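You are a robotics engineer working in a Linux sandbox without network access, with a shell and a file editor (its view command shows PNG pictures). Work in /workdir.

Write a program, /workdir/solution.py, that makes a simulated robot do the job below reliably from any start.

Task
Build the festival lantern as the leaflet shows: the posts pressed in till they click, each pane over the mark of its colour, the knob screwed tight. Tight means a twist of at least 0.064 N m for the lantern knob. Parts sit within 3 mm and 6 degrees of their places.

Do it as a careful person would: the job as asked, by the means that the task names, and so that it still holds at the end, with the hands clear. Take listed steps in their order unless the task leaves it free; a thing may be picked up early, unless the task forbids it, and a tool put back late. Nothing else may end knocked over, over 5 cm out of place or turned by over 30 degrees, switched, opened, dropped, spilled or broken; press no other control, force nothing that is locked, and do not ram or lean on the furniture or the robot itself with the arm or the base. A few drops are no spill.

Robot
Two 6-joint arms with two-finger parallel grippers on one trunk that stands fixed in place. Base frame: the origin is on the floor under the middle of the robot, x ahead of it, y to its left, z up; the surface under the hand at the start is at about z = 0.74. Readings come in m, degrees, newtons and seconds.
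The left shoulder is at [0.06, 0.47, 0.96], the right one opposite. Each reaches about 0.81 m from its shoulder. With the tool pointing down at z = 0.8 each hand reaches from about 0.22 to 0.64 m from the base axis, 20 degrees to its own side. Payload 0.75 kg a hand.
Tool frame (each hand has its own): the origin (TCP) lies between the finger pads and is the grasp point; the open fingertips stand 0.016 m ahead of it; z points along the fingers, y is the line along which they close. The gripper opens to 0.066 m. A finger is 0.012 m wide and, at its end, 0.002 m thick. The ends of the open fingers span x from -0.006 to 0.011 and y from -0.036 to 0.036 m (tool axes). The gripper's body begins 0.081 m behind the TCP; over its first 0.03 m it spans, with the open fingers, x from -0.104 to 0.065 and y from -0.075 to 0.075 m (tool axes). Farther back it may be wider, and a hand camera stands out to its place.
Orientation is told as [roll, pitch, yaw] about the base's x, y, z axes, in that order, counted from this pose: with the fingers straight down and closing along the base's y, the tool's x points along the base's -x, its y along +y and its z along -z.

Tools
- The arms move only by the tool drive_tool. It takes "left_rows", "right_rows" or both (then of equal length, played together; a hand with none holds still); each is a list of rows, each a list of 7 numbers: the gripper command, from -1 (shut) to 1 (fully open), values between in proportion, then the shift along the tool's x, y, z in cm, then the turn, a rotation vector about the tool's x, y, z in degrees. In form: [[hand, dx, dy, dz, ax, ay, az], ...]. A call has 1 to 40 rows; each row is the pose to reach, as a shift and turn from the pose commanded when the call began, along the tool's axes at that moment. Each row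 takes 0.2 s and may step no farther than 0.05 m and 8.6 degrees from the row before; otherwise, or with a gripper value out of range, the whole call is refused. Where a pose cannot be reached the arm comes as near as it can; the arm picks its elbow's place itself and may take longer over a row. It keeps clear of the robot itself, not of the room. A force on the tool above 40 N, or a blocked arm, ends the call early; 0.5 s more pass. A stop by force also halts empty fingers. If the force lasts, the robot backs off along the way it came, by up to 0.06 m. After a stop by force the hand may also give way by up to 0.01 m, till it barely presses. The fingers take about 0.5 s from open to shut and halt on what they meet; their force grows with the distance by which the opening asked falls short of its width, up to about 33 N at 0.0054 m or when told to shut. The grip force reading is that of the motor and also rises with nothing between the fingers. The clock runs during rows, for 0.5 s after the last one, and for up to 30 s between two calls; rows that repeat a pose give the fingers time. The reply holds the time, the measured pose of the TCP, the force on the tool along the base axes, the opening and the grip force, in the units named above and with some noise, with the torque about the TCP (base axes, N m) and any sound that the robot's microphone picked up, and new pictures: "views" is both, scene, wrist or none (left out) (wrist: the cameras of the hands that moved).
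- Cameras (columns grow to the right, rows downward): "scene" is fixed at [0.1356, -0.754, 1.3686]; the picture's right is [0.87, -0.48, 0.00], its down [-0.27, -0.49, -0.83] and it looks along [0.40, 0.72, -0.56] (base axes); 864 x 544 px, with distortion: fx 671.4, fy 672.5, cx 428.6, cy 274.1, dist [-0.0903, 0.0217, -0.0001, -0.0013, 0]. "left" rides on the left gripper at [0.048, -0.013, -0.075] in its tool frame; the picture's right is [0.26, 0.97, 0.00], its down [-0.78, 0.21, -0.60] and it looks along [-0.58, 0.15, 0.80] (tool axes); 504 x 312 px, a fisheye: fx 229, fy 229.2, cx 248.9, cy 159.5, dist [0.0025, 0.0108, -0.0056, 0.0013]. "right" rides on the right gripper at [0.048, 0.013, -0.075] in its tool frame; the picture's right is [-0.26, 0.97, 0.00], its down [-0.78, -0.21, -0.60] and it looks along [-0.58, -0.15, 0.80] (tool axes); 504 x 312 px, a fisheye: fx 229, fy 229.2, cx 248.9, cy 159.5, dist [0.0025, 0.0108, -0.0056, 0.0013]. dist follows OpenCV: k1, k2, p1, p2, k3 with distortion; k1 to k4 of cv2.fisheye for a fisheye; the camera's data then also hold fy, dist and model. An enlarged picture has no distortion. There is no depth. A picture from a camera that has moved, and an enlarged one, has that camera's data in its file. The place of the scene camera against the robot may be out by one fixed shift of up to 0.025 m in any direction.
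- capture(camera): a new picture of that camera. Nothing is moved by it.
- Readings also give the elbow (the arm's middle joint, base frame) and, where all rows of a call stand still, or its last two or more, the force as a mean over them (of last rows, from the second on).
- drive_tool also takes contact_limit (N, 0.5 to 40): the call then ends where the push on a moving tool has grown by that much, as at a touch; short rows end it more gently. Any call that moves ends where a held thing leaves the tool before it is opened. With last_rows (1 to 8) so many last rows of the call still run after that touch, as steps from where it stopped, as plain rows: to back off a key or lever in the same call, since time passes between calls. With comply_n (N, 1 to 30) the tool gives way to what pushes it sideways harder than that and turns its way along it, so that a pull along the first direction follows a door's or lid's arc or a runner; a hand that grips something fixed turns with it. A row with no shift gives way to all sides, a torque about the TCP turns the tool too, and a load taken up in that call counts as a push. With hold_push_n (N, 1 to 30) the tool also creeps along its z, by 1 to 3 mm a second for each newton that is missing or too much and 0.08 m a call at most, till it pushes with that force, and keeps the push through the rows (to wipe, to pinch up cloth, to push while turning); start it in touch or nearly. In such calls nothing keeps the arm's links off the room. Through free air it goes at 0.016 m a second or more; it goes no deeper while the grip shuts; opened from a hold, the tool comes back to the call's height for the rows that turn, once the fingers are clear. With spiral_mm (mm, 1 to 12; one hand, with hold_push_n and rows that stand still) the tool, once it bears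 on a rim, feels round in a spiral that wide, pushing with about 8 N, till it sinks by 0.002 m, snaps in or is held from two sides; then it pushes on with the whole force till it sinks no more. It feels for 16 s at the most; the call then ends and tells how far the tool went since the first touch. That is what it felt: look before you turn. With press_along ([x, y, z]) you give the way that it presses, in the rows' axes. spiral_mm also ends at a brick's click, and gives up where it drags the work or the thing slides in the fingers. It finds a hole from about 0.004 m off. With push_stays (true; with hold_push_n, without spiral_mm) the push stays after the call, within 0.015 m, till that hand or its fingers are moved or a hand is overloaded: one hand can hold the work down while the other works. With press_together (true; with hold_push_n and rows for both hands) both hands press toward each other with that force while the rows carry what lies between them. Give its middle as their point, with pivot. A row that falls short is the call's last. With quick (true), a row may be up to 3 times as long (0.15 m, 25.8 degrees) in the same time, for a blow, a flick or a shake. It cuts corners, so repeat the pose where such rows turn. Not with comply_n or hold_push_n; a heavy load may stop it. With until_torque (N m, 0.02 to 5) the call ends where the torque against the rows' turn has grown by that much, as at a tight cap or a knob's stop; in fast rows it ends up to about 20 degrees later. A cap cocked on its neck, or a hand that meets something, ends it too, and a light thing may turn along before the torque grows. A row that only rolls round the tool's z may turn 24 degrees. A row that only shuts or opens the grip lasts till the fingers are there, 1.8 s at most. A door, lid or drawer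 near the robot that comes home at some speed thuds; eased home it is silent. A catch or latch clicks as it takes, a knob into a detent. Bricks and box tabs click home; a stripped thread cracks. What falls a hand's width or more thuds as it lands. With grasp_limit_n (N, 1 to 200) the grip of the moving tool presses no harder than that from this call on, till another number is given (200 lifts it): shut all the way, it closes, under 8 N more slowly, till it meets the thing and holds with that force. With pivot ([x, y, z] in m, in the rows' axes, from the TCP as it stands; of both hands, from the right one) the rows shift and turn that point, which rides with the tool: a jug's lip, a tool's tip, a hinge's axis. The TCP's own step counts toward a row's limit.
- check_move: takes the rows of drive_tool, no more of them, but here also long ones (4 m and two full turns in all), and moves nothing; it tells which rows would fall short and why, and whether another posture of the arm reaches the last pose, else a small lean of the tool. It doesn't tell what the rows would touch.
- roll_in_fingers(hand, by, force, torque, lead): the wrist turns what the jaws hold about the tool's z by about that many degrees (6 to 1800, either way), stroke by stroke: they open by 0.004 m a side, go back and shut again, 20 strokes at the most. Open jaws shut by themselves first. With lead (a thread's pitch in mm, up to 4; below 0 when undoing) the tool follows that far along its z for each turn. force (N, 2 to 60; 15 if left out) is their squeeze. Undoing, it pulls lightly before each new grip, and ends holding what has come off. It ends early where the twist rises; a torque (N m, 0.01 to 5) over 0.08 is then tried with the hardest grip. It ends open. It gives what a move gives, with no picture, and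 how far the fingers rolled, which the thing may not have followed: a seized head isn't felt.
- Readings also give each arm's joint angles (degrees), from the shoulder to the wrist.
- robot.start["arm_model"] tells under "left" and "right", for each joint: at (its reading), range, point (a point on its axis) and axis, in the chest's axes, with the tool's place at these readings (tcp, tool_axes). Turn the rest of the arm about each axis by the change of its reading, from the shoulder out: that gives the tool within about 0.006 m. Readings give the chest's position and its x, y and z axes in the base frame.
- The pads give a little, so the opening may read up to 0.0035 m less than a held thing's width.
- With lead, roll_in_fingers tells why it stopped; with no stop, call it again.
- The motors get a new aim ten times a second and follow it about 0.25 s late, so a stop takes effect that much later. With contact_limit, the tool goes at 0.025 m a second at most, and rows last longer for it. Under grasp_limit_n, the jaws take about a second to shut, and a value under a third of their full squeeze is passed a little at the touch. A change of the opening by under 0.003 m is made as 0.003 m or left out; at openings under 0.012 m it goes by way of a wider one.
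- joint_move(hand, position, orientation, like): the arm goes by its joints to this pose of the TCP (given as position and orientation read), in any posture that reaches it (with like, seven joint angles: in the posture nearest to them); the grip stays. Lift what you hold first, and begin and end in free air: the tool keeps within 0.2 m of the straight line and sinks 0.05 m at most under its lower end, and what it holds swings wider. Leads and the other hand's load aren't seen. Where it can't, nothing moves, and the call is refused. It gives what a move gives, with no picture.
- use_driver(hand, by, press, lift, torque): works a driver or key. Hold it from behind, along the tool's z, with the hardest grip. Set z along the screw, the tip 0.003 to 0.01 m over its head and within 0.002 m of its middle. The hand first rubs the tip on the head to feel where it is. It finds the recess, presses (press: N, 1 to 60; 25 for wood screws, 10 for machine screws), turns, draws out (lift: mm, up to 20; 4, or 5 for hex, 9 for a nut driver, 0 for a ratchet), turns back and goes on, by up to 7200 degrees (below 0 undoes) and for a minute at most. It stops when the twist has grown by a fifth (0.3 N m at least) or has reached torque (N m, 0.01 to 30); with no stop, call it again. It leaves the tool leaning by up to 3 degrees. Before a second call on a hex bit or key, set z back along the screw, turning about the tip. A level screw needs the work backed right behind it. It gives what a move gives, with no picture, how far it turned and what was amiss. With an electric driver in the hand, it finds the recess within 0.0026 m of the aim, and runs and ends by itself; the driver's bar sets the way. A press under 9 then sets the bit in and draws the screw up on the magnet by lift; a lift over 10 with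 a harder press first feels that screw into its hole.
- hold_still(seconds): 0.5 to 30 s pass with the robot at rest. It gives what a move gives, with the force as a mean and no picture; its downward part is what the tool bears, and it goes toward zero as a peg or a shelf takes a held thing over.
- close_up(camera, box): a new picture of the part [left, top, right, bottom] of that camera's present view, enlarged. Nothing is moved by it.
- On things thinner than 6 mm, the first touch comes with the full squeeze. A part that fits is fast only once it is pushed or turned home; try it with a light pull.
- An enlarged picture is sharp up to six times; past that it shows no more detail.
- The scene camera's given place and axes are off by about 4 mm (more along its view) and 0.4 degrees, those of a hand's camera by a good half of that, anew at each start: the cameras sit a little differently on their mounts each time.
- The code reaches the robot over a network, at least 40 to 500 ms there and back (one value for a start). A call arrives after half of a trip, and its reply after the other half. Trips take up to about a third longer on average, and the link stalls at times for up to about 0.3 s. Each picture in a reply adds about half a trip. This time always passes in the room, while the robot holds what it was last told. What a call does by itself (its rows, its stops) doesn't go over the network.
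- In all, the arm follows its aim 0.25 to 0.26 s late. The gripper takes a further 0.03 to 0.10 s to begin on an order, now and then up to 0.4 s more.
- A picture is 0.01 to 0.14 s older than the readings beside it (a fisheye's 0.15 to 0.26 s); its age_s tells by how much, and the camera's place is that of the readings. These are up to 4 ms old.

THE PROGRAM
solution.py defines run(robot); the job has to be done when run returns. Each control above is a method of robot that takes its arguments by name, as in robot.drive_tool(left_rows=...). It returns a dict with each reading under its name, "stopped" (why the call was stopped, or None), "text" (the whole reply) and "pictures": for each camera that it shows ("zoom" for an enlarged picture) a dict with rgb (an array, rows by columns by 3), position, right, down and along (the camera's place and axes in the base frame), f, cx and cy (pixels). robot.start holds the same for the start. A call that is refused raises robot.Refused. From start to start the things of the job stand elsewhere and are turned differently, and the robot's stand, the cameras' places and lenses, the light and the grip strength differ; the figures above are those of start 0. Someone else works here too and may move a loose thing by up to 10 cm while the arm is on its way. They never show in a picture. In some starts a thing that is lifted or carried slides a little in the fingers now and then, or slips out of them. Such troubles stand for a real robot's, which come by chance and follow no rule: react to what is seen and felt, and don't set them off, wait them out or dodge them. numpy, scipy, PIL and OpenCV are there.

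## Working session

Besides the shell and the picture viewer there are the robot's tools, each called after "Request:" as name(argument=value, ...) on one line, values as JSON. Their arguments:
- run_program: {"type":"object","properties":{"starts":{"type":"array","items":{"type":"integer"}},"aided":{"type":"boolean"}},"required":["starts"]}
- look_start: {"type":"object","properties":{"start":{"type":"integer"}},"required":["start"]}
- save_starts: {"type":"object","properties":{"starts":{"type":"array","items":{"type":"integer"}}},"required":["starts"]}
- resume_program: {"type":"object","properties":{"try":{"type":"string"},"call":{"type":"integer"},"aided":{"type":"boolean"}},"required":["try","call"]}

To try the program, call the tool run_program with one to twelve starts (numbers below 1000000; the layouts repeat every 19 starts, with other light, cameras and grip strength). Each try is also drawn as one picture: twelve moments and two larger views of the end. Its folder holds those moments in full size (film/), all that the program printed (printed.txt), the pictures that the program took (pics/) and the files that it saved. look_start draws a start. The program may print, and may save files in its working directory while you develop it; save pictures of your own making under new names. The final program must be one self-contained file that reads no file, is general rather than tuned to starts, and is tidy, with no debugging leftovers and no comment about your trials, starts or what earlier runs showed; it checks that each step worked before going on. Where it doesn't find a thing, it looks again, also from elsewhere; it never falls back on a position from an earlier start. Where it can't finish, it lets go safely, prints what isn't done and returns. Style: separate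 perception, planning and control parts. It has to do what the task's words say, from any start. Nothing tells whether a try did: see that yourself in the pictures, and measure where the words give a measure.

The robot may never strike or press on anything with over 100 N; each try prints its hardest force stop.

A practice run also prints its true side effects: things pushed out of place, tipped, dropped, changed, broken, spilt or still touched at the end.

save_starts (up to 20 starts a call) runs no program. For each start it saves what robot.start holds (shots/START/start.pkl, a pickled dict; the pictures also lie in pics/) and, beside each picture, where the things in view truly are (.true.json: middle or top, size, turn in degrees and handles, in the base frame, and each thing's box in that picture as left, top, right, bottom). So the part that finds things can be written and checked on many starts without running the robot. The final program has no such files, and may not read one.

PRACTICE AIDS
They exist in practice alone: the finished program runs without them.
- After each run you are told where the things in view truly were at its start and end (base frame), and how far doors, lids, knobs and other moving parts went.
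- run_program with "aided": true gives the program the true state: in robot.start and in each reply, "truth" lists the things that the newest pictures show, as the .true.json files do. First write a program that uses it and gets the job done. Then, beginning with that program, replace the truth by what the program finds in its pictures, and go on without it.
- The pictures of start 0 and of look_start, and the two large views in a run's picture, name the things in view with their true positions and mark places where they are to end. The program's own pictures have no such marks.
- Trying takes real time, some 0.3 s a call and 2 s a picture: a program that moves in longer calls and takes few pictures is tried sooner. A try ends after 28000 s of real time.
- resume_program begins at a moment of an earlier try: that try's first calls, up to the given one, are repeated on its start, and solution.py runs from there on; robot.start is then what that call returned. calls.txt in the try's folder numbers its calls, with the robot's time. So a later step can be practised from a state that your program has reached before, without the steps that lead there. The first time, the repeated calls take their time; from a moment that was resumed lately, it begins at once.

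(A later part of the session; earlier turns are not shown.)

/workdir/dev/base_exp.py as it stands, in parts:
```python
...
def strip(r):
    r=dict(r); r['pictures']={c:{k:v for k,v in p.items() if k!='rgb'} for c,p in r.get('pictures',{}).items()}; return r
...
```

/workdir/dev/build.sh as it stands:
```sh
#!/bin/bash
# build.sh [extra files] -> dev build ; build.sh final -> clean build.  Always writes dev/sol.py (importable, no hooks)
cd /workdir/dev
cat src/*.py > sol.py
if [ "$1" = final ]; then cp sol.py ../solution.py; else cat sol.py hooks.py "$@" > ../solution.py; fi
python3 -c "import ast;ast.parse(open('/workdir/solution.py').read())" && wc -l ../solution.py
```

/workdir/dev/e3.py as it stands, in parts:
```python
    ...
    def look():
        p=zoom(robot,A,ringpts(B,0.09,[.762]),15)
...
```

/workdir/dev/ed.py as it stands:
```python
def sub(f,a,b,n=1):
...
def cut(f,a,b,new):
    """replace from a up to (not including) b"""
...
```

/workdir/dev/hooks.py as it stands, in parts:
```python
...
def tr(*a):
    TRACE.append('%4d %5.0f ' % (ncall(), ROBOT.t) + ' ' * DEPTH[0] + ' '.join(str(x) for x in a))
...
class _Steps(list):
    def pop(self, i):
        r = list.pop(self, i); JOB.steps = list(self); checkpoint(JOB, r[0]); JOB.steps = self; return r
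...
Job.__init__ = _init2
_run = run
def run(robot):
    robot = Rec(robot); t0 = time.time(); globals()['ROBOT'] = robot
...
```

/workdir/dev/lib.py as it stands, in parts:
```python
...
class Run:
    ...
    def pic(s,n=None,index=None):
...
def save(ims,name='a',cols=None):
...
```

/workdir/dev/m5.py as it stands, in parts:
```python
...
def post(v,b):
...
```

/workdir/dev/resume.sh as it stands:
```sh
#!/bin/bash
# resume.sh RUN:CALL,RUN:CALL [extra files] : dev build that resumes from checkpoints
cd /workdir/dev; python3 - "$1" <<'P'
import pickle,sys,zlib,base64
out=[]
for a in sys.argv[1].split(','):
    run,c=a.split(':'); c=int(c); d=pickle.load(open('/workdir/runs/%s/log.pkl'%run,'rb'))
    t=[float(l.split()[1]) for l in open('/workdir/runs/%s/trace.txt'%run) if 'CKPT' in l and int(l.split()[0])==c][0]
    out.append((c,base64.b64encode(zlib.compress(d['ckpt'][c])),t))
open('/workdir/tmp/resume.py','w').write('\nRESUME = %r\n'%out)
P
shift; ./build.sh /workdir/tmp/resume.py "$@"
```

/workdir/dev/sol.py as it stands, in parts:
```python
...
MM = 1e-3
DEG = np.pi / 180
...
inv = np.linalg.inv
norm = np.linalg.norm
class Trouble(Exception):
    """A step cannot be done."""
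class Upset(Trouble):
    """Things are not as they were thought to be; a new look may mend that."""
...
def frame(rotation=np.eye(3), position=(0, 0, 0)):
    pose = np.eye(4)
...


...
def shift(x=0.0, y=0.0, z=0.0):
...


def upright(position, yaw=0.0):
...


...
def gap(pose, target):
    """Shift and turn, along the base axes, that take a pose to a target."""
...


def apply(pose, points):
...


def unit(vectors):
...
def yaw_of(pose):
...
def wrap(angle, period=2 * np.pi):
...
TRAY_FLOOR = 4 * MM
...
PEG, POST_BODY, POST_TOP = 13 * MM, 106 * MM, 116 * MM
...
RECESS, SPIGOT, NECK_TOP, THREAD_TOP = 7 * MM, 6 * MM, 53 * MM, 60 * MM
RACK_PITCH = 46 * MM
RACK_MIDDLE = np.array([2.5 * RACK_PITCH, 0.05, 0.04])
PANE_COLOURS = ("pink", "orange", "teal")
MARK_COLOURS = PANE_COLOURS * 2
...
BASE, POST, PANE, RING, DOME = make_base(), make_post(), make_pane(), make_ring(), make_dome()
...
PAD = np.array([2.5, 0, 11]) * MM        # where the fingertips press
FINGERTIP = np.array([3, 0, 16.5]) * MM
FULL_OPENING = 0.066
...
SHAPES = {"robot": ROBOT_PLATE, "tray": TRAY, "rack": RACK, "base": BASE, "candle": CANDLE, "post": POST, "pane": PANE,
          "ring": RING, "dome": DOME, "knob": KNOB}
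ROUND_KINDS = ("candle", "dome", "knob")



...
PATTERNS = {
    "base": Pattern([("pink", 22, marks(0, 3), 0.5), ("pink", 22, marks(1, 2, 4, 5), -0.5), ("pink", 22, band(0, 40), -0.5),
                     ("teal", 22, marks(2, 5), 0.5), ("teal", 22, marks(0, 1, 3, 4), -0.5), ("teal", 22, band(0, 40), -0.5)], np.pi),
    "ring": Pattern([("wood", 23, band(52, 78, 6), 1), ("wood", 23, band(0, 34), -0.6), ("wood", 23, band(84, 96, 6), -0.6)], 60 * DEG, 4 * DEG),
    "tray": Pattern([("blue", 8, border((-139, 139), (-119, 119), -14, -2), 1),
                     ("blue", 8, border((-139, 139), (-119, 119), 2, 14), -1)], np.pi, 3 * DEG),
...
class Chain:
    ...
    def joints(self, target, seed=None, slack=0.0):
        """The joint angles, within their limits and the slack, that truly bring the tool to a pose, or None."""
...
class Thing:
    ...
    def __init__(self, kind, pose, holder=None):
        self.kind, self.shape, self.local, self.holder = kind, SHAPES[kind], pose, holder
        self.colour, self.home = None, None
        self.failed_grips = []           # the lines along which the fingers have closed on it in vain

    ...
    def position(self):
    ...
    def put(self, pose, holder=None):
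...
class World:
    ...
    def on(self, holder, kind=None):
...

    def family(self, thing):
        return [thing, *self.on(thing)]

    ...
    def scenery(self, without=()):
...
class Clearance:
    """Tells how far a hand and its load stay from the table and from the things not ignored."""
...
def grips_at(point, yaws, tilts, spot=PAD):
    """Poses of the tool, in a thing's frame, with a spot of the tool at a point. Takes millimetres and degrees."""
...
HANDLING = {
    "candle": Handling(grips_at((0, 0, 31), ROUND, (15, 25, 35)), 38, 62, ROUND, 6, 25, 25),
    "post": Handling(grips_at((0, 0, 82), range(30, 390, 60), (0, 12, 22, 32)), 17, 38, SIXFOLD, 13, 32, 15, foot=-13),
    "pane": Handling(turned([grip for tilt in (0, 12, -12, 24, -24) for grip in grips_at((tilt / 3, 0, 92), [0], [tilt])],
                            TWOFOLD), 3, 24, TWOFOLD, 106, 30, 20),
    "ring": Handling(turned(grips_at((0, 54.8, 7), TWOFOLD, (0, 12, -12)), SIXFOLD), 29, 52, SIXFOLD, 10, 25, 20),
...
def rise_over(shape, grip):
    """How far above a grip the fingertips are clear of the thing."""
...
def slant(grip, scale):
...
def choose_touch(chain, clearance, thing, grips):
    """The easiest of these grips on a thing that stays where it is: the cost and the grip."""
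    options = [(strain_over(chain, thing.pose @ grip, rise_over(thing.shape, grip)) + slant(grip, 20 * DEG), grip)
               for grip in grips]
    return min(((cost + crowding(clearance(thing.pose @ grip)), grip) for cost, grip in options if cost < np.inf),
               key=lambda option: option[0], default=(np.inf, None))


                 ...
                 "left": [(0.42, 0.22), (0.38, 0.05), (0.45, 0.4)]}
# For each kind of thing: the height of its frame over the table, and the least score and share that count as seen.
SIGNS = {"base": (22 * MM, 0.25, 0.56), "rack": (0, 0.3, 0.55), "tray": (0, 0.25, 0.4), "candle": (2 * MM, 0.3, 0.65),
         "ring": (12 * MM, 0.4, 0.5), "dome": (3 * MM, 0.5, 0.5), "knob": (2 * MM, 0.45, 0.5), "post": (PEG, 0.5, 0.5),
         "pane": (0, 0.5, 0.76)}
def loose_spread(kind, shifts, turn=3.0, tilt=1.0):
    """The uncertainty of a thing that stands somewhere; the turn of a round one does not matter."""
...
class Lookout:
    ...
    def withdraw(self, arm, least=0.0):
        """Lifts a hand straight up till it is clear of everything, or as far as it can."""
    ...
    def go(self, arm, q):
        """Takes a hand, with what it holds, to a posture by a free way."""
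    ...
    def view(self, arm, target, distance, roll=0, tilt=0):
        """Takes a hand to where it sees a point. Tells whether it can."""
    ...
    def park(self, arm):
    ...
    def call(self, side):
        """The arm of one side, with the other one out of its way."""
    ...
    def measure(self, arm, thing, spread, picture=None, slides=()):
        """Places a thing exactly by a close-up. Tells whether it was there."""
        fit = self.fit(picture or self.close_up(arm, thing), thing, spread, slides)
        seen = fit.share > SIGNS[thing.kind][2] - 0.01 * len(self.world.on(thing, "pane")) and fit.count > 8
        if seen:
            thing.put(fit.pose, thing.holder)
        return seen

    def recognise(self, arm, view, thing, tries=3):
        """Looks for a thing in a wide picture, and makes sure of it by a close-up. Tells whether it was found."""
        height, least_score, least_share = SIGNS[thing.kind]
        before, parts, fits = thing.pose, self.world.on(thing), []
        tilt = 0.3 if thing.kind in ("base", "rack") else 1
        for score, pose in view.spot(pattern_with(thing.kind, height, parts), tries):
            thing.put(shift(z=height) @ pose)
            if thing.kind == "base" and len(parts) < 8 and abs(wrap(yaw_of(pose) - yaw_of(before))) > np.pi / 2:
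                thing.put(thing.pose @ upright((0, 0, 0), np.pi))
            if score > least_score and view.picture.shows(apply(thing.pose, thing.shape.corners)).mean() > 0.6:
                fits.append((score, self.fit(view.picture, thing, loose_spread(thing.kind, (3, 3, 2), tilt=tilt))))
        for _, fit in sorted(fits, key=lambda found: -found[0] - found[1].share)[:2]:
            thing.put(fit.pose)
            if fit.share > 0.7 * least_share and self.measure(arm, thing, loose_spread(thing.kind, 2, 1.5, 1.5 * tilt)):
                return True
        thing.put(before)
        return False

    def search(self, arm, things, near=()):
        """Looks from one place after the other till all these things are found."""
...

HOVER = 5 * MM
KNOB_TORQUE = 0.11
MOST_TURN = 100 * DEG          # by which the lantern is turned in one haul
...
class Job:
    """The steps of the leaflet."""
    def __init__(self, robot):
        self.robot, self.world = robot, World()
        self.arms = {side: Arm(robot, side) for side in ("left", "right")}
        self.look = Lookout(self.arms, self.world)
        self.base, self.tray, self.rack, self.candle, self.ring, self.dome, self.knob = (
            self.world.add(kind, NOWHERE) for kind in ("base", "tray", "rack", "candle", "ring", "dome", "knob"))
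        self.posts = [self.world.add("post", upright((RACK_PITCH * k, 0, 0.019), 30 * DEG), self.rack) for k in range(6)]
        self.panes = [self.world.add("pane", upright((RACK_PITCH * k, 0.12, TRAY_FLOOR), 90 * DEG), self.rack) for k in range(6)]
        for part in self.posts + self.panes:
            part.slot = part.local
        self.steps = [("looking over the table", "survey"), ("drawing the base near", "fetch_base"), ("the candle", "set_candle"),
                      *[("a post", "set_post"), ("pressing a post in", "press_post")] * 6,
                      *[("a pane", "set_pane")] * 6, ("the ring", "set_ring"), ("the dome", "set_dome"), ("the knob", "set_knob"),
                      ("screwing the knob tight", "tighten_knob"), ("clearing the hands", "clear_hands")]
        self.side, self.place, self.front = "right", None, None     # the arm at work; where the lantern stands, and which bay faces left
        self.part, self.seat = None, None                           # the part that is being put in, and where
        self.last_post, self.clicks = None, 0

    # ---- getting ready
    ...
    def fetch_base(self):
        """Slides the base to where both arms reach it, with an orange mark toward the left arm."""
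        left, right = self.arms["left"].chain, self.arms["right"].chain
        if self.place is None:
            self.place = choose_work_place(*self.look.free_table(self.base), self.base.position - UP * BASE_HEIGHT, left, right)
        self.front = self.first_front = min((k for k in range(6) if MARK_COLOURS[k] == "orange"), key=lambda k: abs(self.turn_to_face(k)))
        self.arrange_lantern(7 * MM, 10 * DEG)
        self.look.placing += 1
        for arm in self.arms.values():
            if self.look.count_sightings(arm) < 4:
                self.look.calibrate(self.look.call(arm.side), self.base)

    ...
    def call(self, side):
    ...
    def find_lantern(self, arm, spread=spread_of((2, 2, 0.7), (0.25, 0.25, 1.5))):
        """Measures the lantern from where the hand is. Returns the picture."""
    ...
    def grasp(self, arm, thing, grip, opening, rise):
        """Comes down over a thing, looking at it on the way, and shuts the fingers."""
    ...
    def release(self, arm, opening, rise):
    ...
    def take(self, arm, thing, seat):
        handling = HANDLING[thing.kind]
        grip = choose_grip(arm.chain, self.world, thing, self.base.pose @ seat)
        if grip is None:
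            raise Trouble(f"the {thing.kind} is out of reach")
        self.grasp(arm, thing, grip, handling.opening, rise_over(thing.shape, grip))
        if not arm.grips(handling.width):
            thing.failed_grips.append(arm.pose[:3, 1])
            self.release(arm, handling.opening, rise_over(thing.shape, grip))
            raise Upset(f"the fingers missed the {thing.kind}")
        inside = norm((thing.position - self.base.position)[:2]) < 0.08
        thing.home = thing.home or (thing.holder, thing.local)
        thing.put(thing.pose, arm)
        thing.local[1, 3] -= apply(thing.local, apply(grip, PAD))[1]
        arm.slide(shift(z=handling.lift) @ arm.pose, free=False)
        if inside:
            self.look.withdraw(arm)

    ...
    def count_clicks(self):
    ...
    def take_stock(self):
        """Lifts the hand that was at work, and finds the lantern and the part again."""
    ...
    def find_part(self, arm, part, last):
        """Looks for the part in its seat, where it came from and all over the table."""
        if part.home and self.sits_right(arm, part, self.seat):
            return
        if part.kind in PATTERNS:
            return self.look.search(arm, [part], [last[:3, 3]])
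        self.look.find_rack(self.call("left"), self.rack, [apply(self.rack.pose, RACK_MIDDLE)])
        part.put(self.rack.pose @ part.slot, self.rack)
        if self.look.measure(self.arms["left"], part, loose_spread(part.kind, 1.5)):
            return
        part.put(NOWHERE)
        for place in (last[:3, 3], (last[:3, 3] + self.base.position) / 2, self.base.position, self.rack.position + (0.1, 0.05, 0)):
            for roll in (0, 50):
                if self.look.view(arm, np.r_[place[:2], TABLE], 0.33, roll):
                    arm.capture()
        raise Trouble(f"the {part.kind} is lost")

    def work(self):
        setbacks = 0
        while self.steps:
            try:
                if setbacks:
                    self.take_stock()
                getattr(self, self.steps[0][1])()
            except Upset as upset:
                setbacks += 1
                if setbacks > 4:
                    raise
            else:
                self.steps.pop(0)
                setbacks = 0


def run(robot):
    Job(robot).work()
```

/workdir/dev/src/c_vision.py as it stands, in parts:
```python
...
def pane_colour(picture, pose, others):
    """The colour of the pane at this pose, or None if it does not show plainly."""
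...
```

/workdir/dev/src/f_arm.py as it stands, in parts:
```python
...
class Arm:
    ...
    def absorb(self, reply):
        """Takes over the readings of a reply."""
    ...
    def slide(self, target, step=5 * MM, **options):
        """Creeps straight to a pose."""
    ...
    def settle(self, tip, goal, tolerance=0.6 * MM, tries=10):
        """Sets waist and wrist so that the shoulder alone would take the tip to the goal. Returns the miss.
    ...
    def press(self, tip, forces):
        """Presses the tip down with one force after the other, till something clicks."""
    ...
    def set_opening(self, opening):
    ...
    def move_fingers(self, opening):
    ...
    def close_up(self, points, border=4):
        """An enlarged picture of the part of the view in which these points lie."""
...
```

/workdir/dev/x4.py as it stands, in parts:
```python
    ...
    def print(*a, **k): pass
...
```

```bash
cd /workdir/dev && cat > m36.py <<'E'
# twist at the press against its conditions: m36.py BATCH..
from lib import *
rows=[]
for b in sys.argv[1:]:
  for d in sorted(glob.glob('/workdir/runs/%s_*'%b)):
    r=Run(d); L=[l.split() for l in open(d+'/trace.txt') if l[:4].strip().isdigit()]
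    for i,l in enumerate(L):
        if l[2:4]!=['>','press_post']: continue
        seg=list(itertools.takewhile(lambda m:m[2]!='CKPT',L[i+1:]))
        fits=[int(m[2][4:]) for m in seg if m[2].startswith('fit#') and m[3]=='post']
        bd=[m for m in seg if m[2]=='bear_down']
        if len(fits)!=2 or not bd: continue
        side=[m[4] for m in seg if m[2:4]==['>','grasp']][0]; a=r.arms[side]
        def pose(c): a.absorb(r.log[c][2]); return a.pose
        c0=int(bd[0][0])-1; c1=int(bd[-1][0]); P=r.fits[fits[0]]['pose']; T0,T1=pose(c0),pose(c1)
        def ty(c):
            t=r.log[c][2].get('truth') or []
            x=[x for x in t if x['name']=='lantern post' and norm(np.array(x['centre'][:2])-P[:2,3])<.02]
            return x[0]['yaw'] if x else np.nan
        tw=(ty(r.fits[fits[1]]['call'])-ty(r.fits[fits[0]]['call'])+30)%60-30
        vis=wrap(yaw_of(r.fits[fits[1]]['pose'])-yaw_of(P))/DEG
        ex=unit(T0[:3,0]*[1,1,0]); ey=T0[:3,1]; top=apply(P,(0,0,.106))
        off=apply(T0,FINGERTIP)-top; mv=apply(T1,FINGERTIP)-apply(T0,FINGERTIP); F=np.array(r.log[c1][2][side+'_force']); Fp=np.array(r.log[c1-1][2][side+'_force'])
        tilt=np.arcsin(T0[:3,2]@ex)/DEG; dyaw=gap(T0,T1)[5]/DEG
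        rows.append((tw,vis,tilt,off@ex*1e3,off@ey*1e3,off[2]*1e3,mv@ex*1e3,mv@ey*1e3,mv[2]*1e3,F@ex,F@ey,float(bd[-1][3]),dyaw,r.log[c1][2][side+'_gripper_width']*1e3,a.q[5]/DEG))
R=np.array(rows); np.save('/workdir/tmp/press.npy',R); R=R[np.isfinite(R[:,0])]
names='tw vis tilt offx offy offz mvx mvy mvz Fx Fy force dyaw op q6'.split(); print(len(R),names)
np.set_printoptions(precision=1)
print(R[np.argsort(-abs(R[:,0]+R[:,1]))][:14])
print('mean',R.mean(0));print('sd  ',R.std(0))
t=(R[:,0]+R[:,1])/2; np.set_printoptions(precision=2)
print('corr',np.array([np.corrcoef(t,R[:,j])[0,1] for j in range(len(names))]))
print('corr abs',np.array([np.corrcoef(abs(t),abs(R[:,j]))[0,1] for j in range(len(names))]))
for lo,hi in((0,6),(6,17),(17,30)):
    s=(abs(R[:,2])>=lo)&(abs(R[:,2])<hi); print('tilt',lo,hi,s.sum(),np.sqrt((t[s]**2).mean()) if s.any() else '')
E
python3 m36.py 020 021 022 023
```

```text
91 ['tw', 'vis', 'tilt', 'offx', 'offy', 'offz', 'mvx', 'mvy', 'mvz', 'Fx', 'Fy', 'force', 'dyaw', 'op', 'q6']
[[ -5.   -4.6 -11.    0.6   0.1   0.9   1.4  -0.4  -1.7  -3.9   0.8  18.   -0.1   6.8  -8.8]
 [ -5.   -4.2 -11.4   0.1  -0.8   1.    2.2   1.1  -1.9  -5.2   0.4  18.    0.2   6.8  -4.5]
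 [ -4.   -3.9 -11.    0.9  -0.9  -0.3   1.5   1.   -1.6  -6.6  -0.8  23.   -0.2   6.8  -3. ]
 [  4.    3.2 -11.4  -0.4   0.6   1.2   1.5  -0.5  -1.7  -1.3   0.3  18.   -0.1   6.7  -2.3]
 [  4.    3.2 -11.6  -1.5  -0.3   0.9   2.2   0.4  -1.4  -6.8   1.6  23.    0.1   6.6  -7. ]
 [ -4.   -3.    0.5   0.1   0.5  -0.    1.1  -0.6  -1.4  -3.9   0.3  23.   -0.1   6.8  -4.1]
 [  3.    2.6   1.2   0.2  -0.2  -0.3   0.3   0.3  -1.4  -8.8   0.8  23.    0.    7.   -3.1]
 [ -3.   -2.4   0.7  -0.6   1.3  -1.2   1.2  -0.8  -1.2  -6.7  -1.   23.   -0.1   6.5  -2.6]
 [ -3.   -2.4   0.8   0.5   0.4   0.2   0.2  -0.2  -1.3  -6.1   0.5  18.    0.1   6.7 -12.2]
 [ -3.   -2.3 -11.9  -2.2  -0.2   2.2   1.8   0.3  -1.3  -0.    0.3  27.   -0.    6.5  -1. ]
 [  2.    2.  -11.    0.5  -0.   -0.1   0.7   0.2  -1.4  -6.1   1.5  13.   -0.1   6.6  -9.8]
 [  2.    1.8   0.6  -0.1   0.5  -2.    0.7  -0.5  -1.6  -2.8   0.2  27.   -0.1   7.    0.6]
 [ -2.   -1.7   0.7  -0.1   0.2  -1.2   2.2  -1.5  -1.6  -7.1  -0.7  23.   -0.1   6.8  -4.2]
 [ -2.   -1.6   1.1  -0.2  -0.1  -0.3   1.2  -0.1  -1.6  -6.1  -0.6  27.   -0.1   6.6   4.2]]
mean [-0.3 -0.2 -2.4 -0.4  0.1  0.1  1.2 -0.1 -1.4 -3.9 -0.1 19.6 -0.   6.6 -1. ]
sd   [1.6 1.4 5.3 0.9 0.5 0.9 0.7 0.6 0.4 2.3 0.7 4.4 0.1 0.1 6.1]
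corr [ 0.99  0.98  0.07  0.   -0.07 -0.03 -0.06  0.18 -0.04  0.24  0.12 -0.07  0.15 -0.06  0.07]
corr abs [ 0.98  0.97  0.34 -0.08  0.15  0.1   0.12  0.31  0.11  0.2   0.13  0.13  0.24  0.29 -0.04]
tilt 0 6 68 1.1043709291138282
tilt 6 17 23 2.1884737491668473
tilt 17 30 0 
```

```bash
cd /workdir/dev && cat > x_play.py <<'E'

def true_yaw(job, post):
    t = ROBOT.truth
    base = [x for x in t if x['name'] == 'lantern base']; p = [x for x in t if x['name'] == 'lantern post' and norm(np.array(x['centre'][:2]) - post.position[:2]) < .02]
    return ((p[0]['yaw'] - base[0]['yaw'] + 30) % 60 - 30, base[0]['yaw'], p[0]['centre'][2]) if p and base else None

def experiment(robot):
    job = Job(robot); post = job.last_post; arm = job.call('left'); seat = post.local.copy()
    clearance = Clearance(job.world, 38 * MM, ignore=[post])
    _, grip = choose_touch(arm.chain, clearance, post, HANDLING['post'].grips)
    job.grasp(arm, post, grip, 38 * MM, rise_over(POST, grip))
    start = arm.pose; centre = post.position
    for a in (4, 7, 10, 13, 0, -4, -7, -10, -13, 0):
        arm.slide(shift(*centre) @ upright((0, 0, 0), a * DEG) @ shift(*-centre) @ start, free=False)
        job.look.close_up(arm, job.base)
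        print(a, '%.1f' % (gap(start, arm.pose)[5] / DEG), true_yaw(job, post), 'op %.1f' % (arm.opening * 1e3))
    job.release(arm, 38 * MM, 0.06)
E
./resume.sh 023_start118:158 x_play.py
```

```text
2267 ../solution.py
```

Request:
resume_program(try="023_start118", call=158, aided=true)

```text
start 118: the program ran to its end; ended at 390 s after 30 calls; force stops 0; side effects: none; picture: runs/024_start118/film.png
truly, at the start (base frame, m): lantern base middle [0.314, 0.054, 0.751], turned -107.0 degrees; electric candle middle [0.535, -0.259, 0.769], turned 61.0 degrees; pink lantern pane middle [0.364, 0.379, 0.796], turned -94.0 degrees; orange lantern pane middle [0.226, 0.39, 0.796], turned -94.0 degrees; teal lantern pane middle [0.41, 0.376, 0.796], turned -94.0 degrees; pink lantern pane middle [0.456, 0.372, 0.796], turned -94.0 degrees; orange lantern pane middle [0.318, 0.383, 0.796], turned -94.0 degrees; teal lantern pane middle [0.272, 0.386, 0.796], turned -94.0 degrees; lantern crown ring middle [0.262, -0.24, 0.757], turned -90.0 degrees; lantern dome middle [0.398, -0.24, 0.776], turned -90.0 degrees; lantern post middle [0.217, 0.27, 0.81], turned -94.0 degrees; lantern post middle [0.263, 0.266, 0.81], turned -94.0 degrees; lantern post middle [0.309, 0.263, 0.81], turned -94.0 degrees; lantern post middle [0.355, 0.259, 0.81], turned -94.0 degrees; lantern post middle [0.401, 0.256, 0.81], turned -94.0 degrees; lantern post middle [0.447, 0.252, 0.81], turned -94.0 degrees
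truly, at the end (base frame, m): lantern base middle [0.293, 0.005, 0.751], turned -154.0 degrees; electric candle middle [0.293, 0.006, 0.783], turned 107.0 degrees; pink lantern pane middle [0.364, 0.379, 0.796], turned -94.0 degrees; orange lantern pane middle [0.226, 0.389, 0.796], turned -94.0 degrees; teal lantern pane middle [0.41, 0.375, 0.796], turned -94.0 degrees; pink lantern pane middle [0.456, 0.372, 0.796], turned -94.0 degrees; orange lantern pane middle [0.318, 0.382, 0.796], turned -94.0 degrees; teal lantern pane middle [0.272, 0.386, 0.796], turned -94.0 degrees; lantern crown ring middle [0.262, -0.24, 0.757], turned -90.0 degrees; lantern dome middle [0.398, -0.24, 0.776], turned -90.0 degrees; lantern post middle [0.289, -0.056, 0.813], turned -153.0 degrees; lantern post middle [0.344, -0.029, 0.814], turned -150.0 degrees; lantern post middle [0.309, 0.263, 0.81], turned -94.0 degrees; lantern post middle [0.355, 0.259, 0.81], turned -94.0 degrees; lantern post middle [0.401, 0.256, 0.81], turned -94.0 degrees; lantern post middle [0.447, 0.252, 0.81], turned -94.0 degrees
4 4.0 (4.0, -152.0, 0.814) op 16.3
7 6.6 (7.0, -152.0, 0.816) op 16.3
10 9.2 (7.0, -150.0, 0.816) op 16.3
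13 12.7 (7.0, -147.0, 0.816) op 16.3
0 0.3 (-6.0, -147.0, 0.815) op 16.3
-4 -2.9 (-7.0, -147.0, 0.815) op 16.3
-7 -6.4 (-7.0, -149.0, 0.815) op 16.7
-10 -9.4 (-8.0, -151.0, 0.815) op 16.7
-13 -12.2 (-7.0, -154.0, 0.815) op 16.7
0 -0.5 (4.0, -154.0, 0.814) op 16.7
left to do 20 []
real 90 s pics 11 cpu 3
```

```bash
cd /workdir/dev && cat > x_play.py <<'E'

def true_yaw(job, post):
    t = ROBOT.truth
    p = [x for x in t if x['name'] == 'lantern post' and norm(np.array(x['centre'][:2]) - post.position[:2]) < .02]
    return p[0]['yaw']

def experiment(robot):
    job = Job(robot); post = job.last_post; seat = post.local.copy()
    for side, tilts in (('left', (12,)), ('right', (0,))):
        arm = job.call(side)
        for name, yaw, gap_ in (('A', 30, 0), ('B', 0, 0), ('C', 30, 9.5), ('D', 0, 9.5)):
            out = []
            for rep in range(4):
                if job.count_clicks() > job.clicks: print('clicked', side, name, out); return
                post.local = seat.copy()
                if rep == 0 or abs(twisted) > 1.5:
                    job.look.withdraw(arm); job.look.view(arm, job.base.position, 0.25, 0, 10); job.find_lantern(arm)
                    _, grip = choose_touch(arm.chain, Clearance(job.world, 38 * MM, ignore=[post]), post, HANDLING['post'].grips)
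                    arm.set_opening(38 * MM); job.look.go(arm, arm.chain.joints(shift(z=0.05) @ post.pose @ grip)); job.find_lantern(arm)
                    arm.slide(post.pose @ grip); arm.settle(PAD, apply(post.pose @ grip, PAD), 1 * MM, 4); arm.move_fingers(0)
                    arm.press(PAD, [4]); job.release(arm, 38 * MM, 0.05)
                grips = grips_at((0, 0, POST_BODY / MM - 1), range(yaw, 360 + yaw, 60), tilts, FINGERTIP)
                _, grip = choose_touch(arm.chain, Clearance(job.world, 13 * MM, ignore=[post]), post, grips)
                mf = arm.move_fingers
                if gap_: arm.move_fingers = lambda o: mf(gap_ * MM)
                job.grasp(arm, post, grip, 13 * MM, rise_over(POST, grip))
                if gap_: del arm.move_fingers
                y0 = true_yaw(job, post); v0 = yaw_of(post.pose); op = arm.opening
                arm.press(FINGERTIP, (12, 17))
                job.release(arm, 30 * MM, rise_over(POST, grip) + 0.01)
                job.look.measure(arm, post, loose_spread('post', 1.5, 3, 1.5))
                twisted = wrap(yaw_of(post.pose) - yaw_of(job.base.pose @ seat)) / DEG
                out.append('%+.0f/%+.1f' % (true_yaw(job, post) - y0, wrap(yaw_of(post.pose) - v0) / DEG))
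            print(side, name, 'op %.1f' % (op * 1e3), *out)
E
./resume.sh 023_start118:158 x_play.py
```

```text
2284 ../solution.py
```

Request:
resume_program(try="023_start118", call=158, aided=true)

```text
start 118: the program ran to its end; ended at 671 s after 189 calls; force stops 0; side effects: none; picture: runs/025_start118/film.png
truly, at the start (base frame, m): lantern base middle [0.314, 0.054, 0.751], turned -107.0 degrees; electric candle middle [0.535, -0.259, 0.769], turned 61.0 degrees; pink lantern pane middle [0.364, 0.379, 0.796], turned -94.0 degrees; orange lantern pane middle [0.226, 0.39, 0.796], turned -94.0 degrees; teal lantern pane middle [0.41, 0.376, 0.796], turned -94.0 degrees; pink lantern pane middle [0.456, 0.372, 0.796], turned -94.0 degrees; orange lantern pane middle [0.318, 0.383, 0.796], turned -94.0 degrees; teal lantern pane middle [0.272, 0.386, 0.796], turned -94.0 degrees; lantern crown ring middle [0.262, -0.24, 0.757], turned -90.0 degrees; lantern dome middle [0.398, -0.24, 0.776], turned -90.0 degrees; lantern post middle [0.217, 0.27, 0.81], turned -94.0 degrees; lantern post middle [0.263, 0.266, 0.81], turned -94.0 degrees; lantern post middle [0.309, 0.263, 0.81], turned -94.0 degrees; lantern post middle [0.355, 0.259, 0.81], turned -94.0 degrees; lantern post middle [0.401, 0.256, 0.81], turned -94.0 degrees; lantern post middle [0.447, 0.252, 0.81], turned -94.0 degrees
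truly, at the end (base frame, m): lantern base middle [0.292, 0.006, 0.751], turned -152.0 degrees; electric candle middle [0.293, 0.006, 0.783], turned 109.0 degrees; pink lantern pane middle [0.364, 0.379, 0.796], turned -94.0 degrees; orange lantern pane middle [0.226, 0.389, 0.796], turned -94.0 degrees; teal lantern pane middle [0.41, 0.375, 0.796], turned -94.0 degrees; orange lantern pane middle [0.318, 0.382, 0.796], turned -94.0 degrees; teal lantern pane middle [0.272, 0.386, 0.796], turned -94.0 degrees; lantern crown ring middle [0.262, -0.24, 0.757], turned -90.0 degrees; lantern dome middle [0.398, -0.24, 0.776], turned -90.0 degrees; lantern post middle [0.291, -0.056, 0.813], turned -150.0 degrees; lantern post middle [0.345, -0.026, 0.813], turned -154.0 degrees; lantern post middle [0.309, 0.263, 0.81], turned -94.0 degrees; lantern post middle [0.355, 0.259, 0.81], turned -94.0 degrees; lantern post middle [0.401, 0.256, 0.81], turned -94.0 degrees; lantern knob middle [0.322, -0.406, 0.754], turned -90.0 degrees; blue roof tray middle [0.315, -0.24, 0.746], turned -90.0 degrees
left A op 6.5 +2/+1.5 -2/-2.5 +1/+1.9 -1/-0.5
left B op 6.8 -1/+0.2 -2/-4.5 +0/+0.7 +0/+1.2
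clicked left C []
left to do 20 []
real 572 s pics 28 cpu 10
```

```bash
cd /workdir/dev && sed -i "s/(('left', (12,)), ('right', (0,)))/(('right', (0,)), ('left', (12,)))/; s/(('A', 30, 0), ('B', 0, 0), ('C', 30, 9.5), ('D', 0, 9.5))/(('A', 30, 0), ('C', 30, 9.5), ('D', 0, 9.5))/; s/range(4):/range(5):/; s/(12, 17))/(9, 13))/" x_play.py && ./resume.sh 023_start118:158 x_play.py
```

```text
2284 ../solution.py
```

Request:
resume_program(try="023_start118", call=158, aided=true)

```text
start 118: the program ran to its end; ended at 1215 s after 522 calls; force stops 0; side effects: none; picture: runs/026_start118/film.png
truly, at the start (base frame, m): lantern base middle [0.314, 0.054, 0.751], turned -107.0 degrees; electric candle middle [0.535, -0.259, 0.769], turned 61.0 degrees; pink lantern pane middle [0.364, 0.379, 0.796], turned -94.0 degrees; orange lantern pane middle [0.226, 0.39, 0.796], turned -94.0 degrees; teal lantern pane middle [0.41, 0.376, 0.796], turned -94.0 degrees; pink lantern pane middle [0.456, 0.372, 0.796], turned -94.0 degrees; orange lantern pane middle [0.318, 0.383, 0.796], turned -94.0 degrees; teal lantern pane middle [0.272, 0.386, 0.796], turned -94.0 degrees; lantern crown ring middle [0.262, -0.24, 0.757], turned -90.0 degrees; lantern dome middle [0.398, -0.24, 0.776], turned -90.0 degrees; lantern post middle [0.217, 0.27, 0.81], turned -94.0 degrees; lantern post middle [0.263, 0.266, 0.81], turned -94.0 degrees; lantern post middle [0.309, 0.263, 0.81], turned -94.0 degrees; lantern post middle [0.355, 0.259, 0.81], turned -94.0 degrees; lantern post middle [0.401, 0.256, 0.81], turned -94.0 degrees; lantern post middle [0.447, 0.252, 0.81], turned -94.0 degrees
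truly, at the end (base frame, m): lantern base middle [0.293, 0.005, 0.751], turned -152.0 degrees; electric candle middle [0.293, 0.005, 0.783], turned 109.0 degrees; pink lantern pane middle [0.364, 0.379, 0.796], turned -94.0 degrees; orange lantern pane middle [0.226, 0.389, 0.796], turned -94.0 degrees; teal lantern pane middle [0.41, 0.375, 0.796], turned -94.0 degrees; orange lantern pane middle [0.318, 0.382, 0.796], turned -94.0 degrees; teal lantern pane middle [0.272, 0.386, 0.796], turned -94.0 degrees; lantern crown ring middle [0.262, -0.24, 0.757], turned -90.0 degrees; lantern dome middle [0.398, -0.24, 0.776], turned -90.0 degrees; lantern post middle [0.291, -0.057, 0.813], turned -151.0 degrees; lantern post middle [0.346, -0.028, 0.814], turned -156.0 degrees; lantern post middle [0.309, 0.263, 0.81], turned -94.0 degrees; lantern post middle [0.355, 0.259, 0.81], turned -94.0 degrees; lantern post middle [0.401, 0.256, 0.81], turned -94.0 degrees; lantern knob middle [0.322, -0.406, 0.754], turned -90.0 degrees; blue roof tray middle [0.315, -0.24, 0.746], turned -90.0 degrees
right A op 6.8 -1/-0.4 +2/+1.3 +0/+0.5 +0/+0.3 +0/+1.7
right C op 10.3 +0/-0.3 -2/-1.5 +1/+0.4 +0/+0.2 +0/+0.1
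right D op 10.3 +0/+0.2 -1/-1.0 +8/+7.2 +0/-0.5 -1/-0.4
left A op 6.5 -1/-0.1 +0/+0.0 -1/-0.1 +0/-0.3 +0/+1.8
left C op 8.7 -1/-1.3 +0/+0.0 +0/-0.8 +1/+1.6 +1/+1.7
left D op 10.3 -3/-2.8 +1/+0.8 -1/-0.2 +0/-0.3 -5/-4.6
left to do 20 []
real 1586 s pics 74 cpu 38
```

```bash
cd /workdir/dev; cat m28.py; python3 m28.py 023 | cut -c1-250; python3 m28.py 022 | cut -c1-250;  python3 m28.py 021 | cut -c1-250; grep -n "RAISE" ../runs/019_start110/trace.txt | head -3; grep -B14 -m1 "RAISE" ../runs/019_start110/trace.txt | cut -c1-150
```

```text
# true slides: height of the held thing relative to the tool (truth), from grasp to later pictures
from lib import *
NAMES={'post':'post','pane':'pane','ring':'ring','dome':'dome','candle':'candle','knob':'knob'}
tot=0; out=[]
for run in sys.argv[1:]:
  for folder in sorted(glob.glob('/workdir/runs/%s*'%run)):
    r=Run(folder); lines=open(folder+'/trace.txt').read().split('\n'); last=None; ref=None
    grasps=[(int(l.split()[0]),l.split()[4],l.split()[5]) for l in lines if '> take ' in l]
    for gi,(c,side,kind) in enumerate(grasps):
        end=grasps[gi+1][0] if gi+1<len(grasps) else 10**9; a=r.arms[side]; pre=None; g=None; hs=[]
        for n in range(c+1,min(end,len(r.log))):
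            name,k,rep=r.log[n]
            if side+'_position' in rep:
                a.absorb(rep); grip=k.get(side+'_rows',[[None]])[0][0]
                if grip==-1 and g is None: g=a.pose.copy()
                if g is not None and grip is not None and grip>-1: break
            if name=='close_up':
                tr=[t for t in rep.get('truth',[]) if kind in t['name'] and 'tray' not in t['name']]
                if not tr: continue
                t=min(tr,key=lambda t:norm((np.array(t['centre'])-apply(a.pose,PAD))*[1,1,.4]))
                if g is None: pre=t
                elif pre is not None and norm((np.array(t['centre'])-apply(a.pose,PAD))[:2])<.075:
                    hs.append((n,((t['centre'][2]-apply(a.pose,PAD)[2])-(pre['centre'][2]-apply(g,PAD)[2]))*1e3,t.get('tilt')))
        tot+=1
        if hs and (max(abs(h[1]) for h in hs)>3.5 or max(h[2] or 0 for h in hs)>4): print(os.path.basename(folder),kind,[(n,round(h,1),t) for n,h,t in hs][:5])
print(tot,'carries')
023_start122 candle [(78, np.float64(0.4), 2), (80, np.float64(-3.5), 2), (81, np.float64(-3.5), 2)]
023_start123 pane [(299, np.float64(0.2), 1), (301, np.float64(-7.7), 1), (302, np.float64(-7.7), 1), (312, np.float64(-7.6), 1)]
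023_start123 pane [(325, np.float64(-0.1), 1), (327, np.float64(-5.5), 1), (328, np.float64(-5.5), 1), (341, np.float64(-5.5), 1), (343, np.float64(-5.3), 1)]
023_start123 ring [(499, np.float64(0.4), 1), (501, np.float64(-9.4), 2), (502, np.float64(-9.4), 2)]
96 carries
022_start119 candle [(80, np.float64(0.5), 1), (82, np.float64(-5.6), 1), (83, np.float64(-5.6), 1)]
022_start119 pane [(335, np.float64(0.5), 1), (337, np.float64(-2.3), 1), (338, np.float64(-4.3), 0), (346, np.float64(-1.4), 0)]
022_start119 ring [(488, np.float64(-0.3), 1), (490, np.float64(-4.9), 1), (491, np.float64(-4.9), 1)]
022_start119 dome [(512, np.float64(0.2), 0), (514, np.float64(-5.0), 2), (515, np.float64(-5.0), 2)]
022_start119 knob [(535, np.float64(-3.1), 11)]
022_start120 pane [(488, np.float64(0.3), 0), (490, np.float64(-5.6), 1), (491, np.float64(-5.6), 1), (499, np.float64(-5.1), 1)]
87 carries
021_start104 pane [(316, np.float64(-0.2), 1), (318, np.float64(-5.0), 1), (319, np.float64(-5.0), 1)]
021_start114 post [(176, np.float64(0.3), 0), (178, np.float64(3.7), 2), (179, np.float64(3.7), 2)]
021_start114 post [(249, np.float64(0.4), 0), (251, np.float64(3.7), 1), (252, np.float64(3.7), 1)]
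021_start114 post [(286, np.float64(1.0), 0), (288, np.float64(3.6), 2), (289, np.float64(3.6), 2)]
021_start114 pane [(488, np.float64(-0.2), 0), (490, np.float64(4.2), 1), (491, np.float64(4.2), 1)]
021_start117 pane [(452, np.float64(-0.6), 0), (454, np.float64(-3.7), 1), (455, np.float64(-4.7), 1)]
91 carries
602: 445   884    RAISE Upset the dome has left the fingers
696: 514  1012   RAISE Upset the lantern is not where it was
718: 534  1065  RAISE Trouble cannot find the base
 436   866 CKPT the ring
 436   866 > set_dome
 436   866  > mount right dome
 436   866   > take right dome
 436   866    > grasp right dome 0.0480 0.0360
 437   871     go [ 511.1 -237.7  845.7] [26. 39. 75.  3. 69.  7.]
 438   871     fit#121 dome pic 438 share 0.89 n 150 [-1.1  1.1  0.1  0.9 -1.4 -0. ] at [ 499.5 -240.7  740.3]
 439   874     creep 4 miss [ 1.4 -0.1  0.9 -0.2 -0.2 -0.1] F [ 4.8  2.5 -1.1] op 47.6
 440   875     creep 3 miss [-0.5 -0.1 -0.8 -0.   0.1  0. ] F [0.6 1.1 2. ] op 47.6
 442   878     settle miss 0.89 calls 2 wl -0.20 q [26. 40. 79.  3. 62.  7.]
 443   880     sink [-0.  -0.3 -0.3] F [-3.3 -0.9  1.1]
 444   882     move_fingers op 21.7 f 26
 445   884    creep 6 miss [ 0.6  0.4 -0.9 -0.   0.2 -0.1] F [ 0.5 -0.2 -4.2] op 4.5
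 445   884   > line_up right dome
 445   884    RAISE Upset the dome has left the fingers
```

```bash
cd /workdir/dev && cat ed.py && sed -n 1,45p src/a_geometry.py && grep -n "^def \|^class \|^[A-Z_]* =" src/a_geometry.py src/d_chain.py | cut -d: -f3- | tr '\n' ' ' | cut -c1-2200; sed -n '/def hides/,/^$/p' src/a_geometry.py; tail -8 src/d_chain.py
```

```text
def sub(f,a,b,n=1):
    p='/workdir/dev/src/'+f.replace('.py','')+'.py'; s=open(p).read(); assert s.count(a)>=1,(f,a); open(p,'w').write(s.replace(a,b) if n==0 else s.replace(a,b,n))
def cut(f,a,b,new):
    """replace from a up to (not including) b"""
    p='/workdir/dev/src/'+f.replace('.py','')+'.py'; s=open(p).read(); i=s.index(a); j=s.index(b,i+1) if b else len(s); open(p,'w').write(s[:i]+new+s[j:])
"""Builds the festival lantern: candle, six posts, six panes, crown ring, dome and knob.

The file has five parts: geometry, the shapes of the things, perception, planning and
control; the job itself follows at the end. Units are metres, radians and newtons.
"""
import functools
import itertools

import cv2
import numpy as np
from scipy.optimize import least_squares
from scipy.spatial import ConvexHull
from scipy.spatial.transform import Rotation

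MM = 1e-3
DEG = np.pi / 180
UP = np.array([0.0, 0.0, 1.0])
FINGERS_DOWN = np.diag([-1.0, 1.0, -1.0])
inv = np.linalg.inv
norm = np.linalg.norm


class Trouble(Exception):
    """A step cannot be done."""


class Upset(Trouble):
    """Things are not as they were thought to be; a new look may mend that."""


# ======================================================================================
# Geometry
# ======================================================================================

def frame(rotation=np.eye(3), position=(0, 0, 0)):
    pose = np.eye(4)
    pose[:3, :3], pose[:3, 3] = rotation, position
    return pose


def turn(vector):
    return cv2.Rodrigues(np.asarray(vector, float))[0]


def shift(x=0.0, y=0.0, z=0.0):
MM = 1e-3 DEG = np.pi / 180 UP = np.array([0.0, 0.0, 1.0]) FINGERS_DOWN = np.diag([-1.0, 1.0, -1.0]) class Trouble(Exception): class Upset(Trouble): def frame(rotation=np.eye(3), position=(0, 0, 0)): def turn(vector): def shift(x=0.0, y=0.0, z=0.0): def upright(position, yaw=0.0): def twist(step): def untwist(pose): def gap(pose, target): def apply(pose, points): def unit(vectors): def heading(angle): def bearing(vector): def yaw_of(pose): def tilt_of(pose): def wrap(angle, period=2 * np.pi): def polygon(radius, z, corners, start=0.0): def lathe(profile, corners=36, start=0.0): def box(xs, ys, zs): def along_path(corners, step, closed=True, trim=0.0): def thin_out(points, cell): class Solid: JOINTS = [0, 1, 3, 4, 5, 6]          # the readings hold one entry that is no joint LEAST_ELBOW = 33 * DEG               # straighter than this the arm cannot be placed well LEAST_WRIST = 14 * DEG               # and straighter than this the wrist winds up LIMIT_MARGIN = 7 * DEG def tool_rotation(yaw, tilt=0.0, lean=0.0): def camera_pose(picture): class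 Chain: def calibrate(chains, sightings): 
    def hides(self, eye, points, margin):
        """Whether the body, grown by the margin, lies between the eye and the points."""
        at_eye = self.planes[:, :3] @ eye + self.planes[:, 3] - margin
        slope = (points - eye) @ self.planes[:, :3].T
        slope = np.where(np.abs(slope) < 1e-12, 1e-12, slope)
        crossing = -at_eye / slope
        enter = np.where(slope < 0, crossing, 0).max(1)
        leave = np.where(slope > 0, crossing, 1).min(1)
        return np.maximum(enter, 0) < np.minimum(leave, 1)

                            for side in sides] + [[TABLE + BASE_HEIGHT]] + [first[key] for key in keys])
    rough = least_squares(errors, guess, x_scale=0.01, max_nfev=10).x
    arms, bases = unpack(least_squares(errors, rough, x_scale=0.01, loss="soft_l1", f_scale=2, max_nfev=15).x)
    for side, (offsets, mount) in arms.items():
        chains[side].offsets, chains[side].mount = offsets, mount
    return bases
```

```bash
cd /workdir/dev && cat > m37.py <<'E'
# pane_colour on logged pane fits against the truth
from lib import *
import collections
C=collections.Counter()
for b in sys.argv[1:]:
  for d in sorted(glob.glob('/workdir/runs/%s_*'%b)):
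    r=Run(d)
    for n,f in enumerate(r.fits):
        if f['members'][0][0]!='pane' or f['share']<.76: continue
        t=[x for x in r.log[f['call']][2].get('truth',[]) if 'pane' in x['name']]
        c=apply(f['pose'],(0,0,.052)); t=[x for x in t if norm(np.array(x['centre'])-c)<.02]
        if not t: continue
        got=pane_colour(r.pic(index=f['index'][0]),f['pose'],[(SHAPES[k],T) for k,T in f['others'] if k])
        where='rack' if c[2]<.803 else 'seat' if c[2]<.82 and norm(c[:2]-(.3,0))<.12 else 'held'
        ok='none' if got is None else 'ok' if got in t[0]['name'] else 'WRONG'
        C[where,ok]+=1
        if ok=='WRONG': print(d[-12:],n,got,t[0]['name'])
print(sorted(C.items()))
E
python3 m37.py 021 022 023
```

```text
[(('held', 'none'), 77), (('held', 'ok'), 125), (('rack', 'none'), 13), (('rack', 'ok'), 84), (('seat', 'none'), 32), (('seat', 'ok'), 64)]
```

```bash
cd /workdir/dev && python3 - <<'E'
from ed import *
sub('a_geometry','import functools\n','import contextlib\nimport functools\n')
sub('b_shapes','ROUND_KINDS = ("candle", "dome", "knob")\n\n','ROUND_KINDS = ("candle", "dome", "knob")\nLOOSE_KINDS = (*ROUND_KINDS, "ring")\n')
sub('b_shapes','RACK_PITCH = 46 * MM\n','RACK_PITCH = 46 * MM\nTRAY_INSIDE = np.array([133, 113]) * MM\n')
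sub('e_world','''        self.colour, self.home = None, None
''','''        self.colour = None
        self.slot, self.home = pose, None      # its first place on its holder, and where it was last picked up
''')
sub('e_world','''        self.failed_grips = []           # the''','''        self.failed_grips = []                 # the''')
sub('e_world','''    def family(self''','''    def on_tray(self, pose, height):
        """A pose on the table or, if it lies in the tray, that pose raised to a height over the tray's floor."""
        tray = self.on(None, "tray")[0].pose
        place = apply(inv(tray), pose[:3, 3])[:2]
        if np.any(np.abs(place) > TRAY_INSIDE):
            return pose
        return frame(pose[:3, :3], (*pose[:2, 3], apply(tray, (*place, TRAY_FLOOR + height))[2]))

    def family(self''')
sub('e_world','''rise_over(thing.shape, grip)) + slant(grip, 20 * DEG), grip)''','''rise_over(thing.shape, grip)) + slant(grip, 7 * DEG), grip)''')
sub('g_look','''# For each kind of thing: the height of its frame over the table, and the least score and share that count as seen.''','''# For each kind of thing: the height of its frame over its ground, and the least score and share that count as seen.''')
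sub('g_look','"candle": (2 * MM,','"candle": (0,'); sub('g_look','"ring": (12 * MM,','"ring": (8 * MM,'); sub('g_look','"dome": (3 * MM,','"dome": (0,'); sub('g_look','"knob": (2 * MM,','"knob": (0,')
sub('g_look','''            thing.put(shift(z=height) @ pose)
''','''            thing.put(self.world.on_tray(pose, height) if thing.kind in LOOSE_KINDS else shift(z=height) @ pose)
''')
sub('g_look','''        fit = self.fit(picture or self.close_up(arm, thing), thing, spread, slides)
        seen = fit.share > SIGNS[thing.kind][2] - 0.01 * len(self.world.on(thing, "pane")) and fit.count > 8
''','''        picture = picture or self.close_up(arm, thing)
        fit = self.fit(picture, thing, spread, slides)
        seen = fit.share > SIGNS[thing.kind][2] - 0.01 * len(self.world.on(thing, "pane")) and fit.count > 8
        if seen and thing.colour:
            seen = pane_colour(picture, fit.pose, self.world.scenery([thing])) in (None, thing.colour)
''')
sub('h_job','''        for part in self.posts + self.panes:
            part.slot = part.local
''','')
sub('h_job','''        self.side, self.place, self.front = "right", None, None     # the arm at work; where the lantern stands, and which bay faces left
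        self.part, self.seat = None, None                           # the part that is being put in, and where
        self.last_post, self.clicks = None, 0
''','''        self.side, self.place = "right", None          # the arm at work, and where the lantern is to stand
        self.first_bay, self.front = None, None        # the bay that is filled first, and the one that is to face left
        self.part, self.seat = None, None              # the part that is being put in, and where
        self.last_post, self.clicks = None, 0          # the last post, and the clicks that were heard before it
''')
sub('h_job','first_front','first_bay',0)
sub('h_job','''            raise Trouble(f"the {thing.kind} is out of reach")
        self.grasp(arm, thing, grip, handling''','''            raise Upset(f"the fingers cannot get at the {thing.kind}")
        self.grasp(arm, thing, grip, handling''')
sub('h_job','thing.home = thing.home or (thing.holder, thing.local)','thing.home = thing.pose')
sub('h_job','if part.home and self.sits_right','if part.home is not None and self.sits_right')
sub('h_job','''        if part.kind in PATTERNS:
            return self.look.search(arm, [part], [last[:3, 3]])''','''        if part.kind in LOOSE_KINDS:
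            return self.look.search(arm, [self.tray, part], [last[:3, 3]])''')
cut('h_job','    def work(self):',None,'''    def work(self):
        """Takes the steps in their order. After a setback it takes stock and tries the step again."""
        setbacks = 0
        while self.steps:
            try:
                if setbacks:
                    self.take_stock()
                getattr(self, self.steps[0][1])()
            except Upset:
                setbacks += 1
                if setbacks > MOST_SETBACKS:
                    raise
            else:
                self.steps.pop(0)
                setbacks = 0

    def set_down(self, arm, thing):
        """Lowers a held part to where it came from or, failing that, onto what is under it."""
        target = thing.home @ inv(thing.local)
        try:
            self.look.withdraw(arm)
            self.look.go(arm, arm.chain.joints(shift(z=HANDLING[thing.kind].lift) @ target))
        except Upset:
            clearance = self.look.clearance(arm)
            target = next(pose for pose in (shift(z=-drop * MM) @ arm.pose for drop in itertools.count(0, 2))
                          if clearance(pose) < 2 * MM)
        arm.slide(target, 3 * MM, free=False)

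    def give_up(self):
        """Sets down what is held, opens the hands and takes them out of the way."""
        for arm in sorted(self.arms.values(), key=lambda arm: arm.side != self.side):
            for thing in self.world.on(arm):
                with contextlib.suppress(Trouble, self.robot.Refused):
                    self.set_down(arm, thing)
                thing.put(thing.pose)
            with contextlib.suppress(Trouble, self.robot.Refused):
                arm.move_fingers(min(arm.opening + 0.02, FULL_OPENING))
                self.look.withdraw(arm, 0.03)
                self.look.park(arm)


def run(robot):
    job = Job(robot)
    try:
        job.work()
    except Exception as trouble:
        print(f"Stopped at {job.steps[0][0]}: {trouble}.")
        print("Not done:", ", ".join(name for name, _ in job.steps))
        job.give_up()
    else:
        print("The lantern is built and its knob is tight.")
''')
sub('h_job','HOVER = 5 * MM\n','MOST_SETBACKS = 5              # in one step\nHOVER = 5 * MM\n')
s=open('hooks.py').read()
s=s.replace("_run = run\n","""_work = Job.work
def _work2(self):
    try: _work(self)
    except Exception: tr(traceback.format_exc()); raise
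Job.work = _work2
_run = run
""")
open('hooks.py','w').write(s)
E
./build.sh
```

```text
2300 ../solution.py
```

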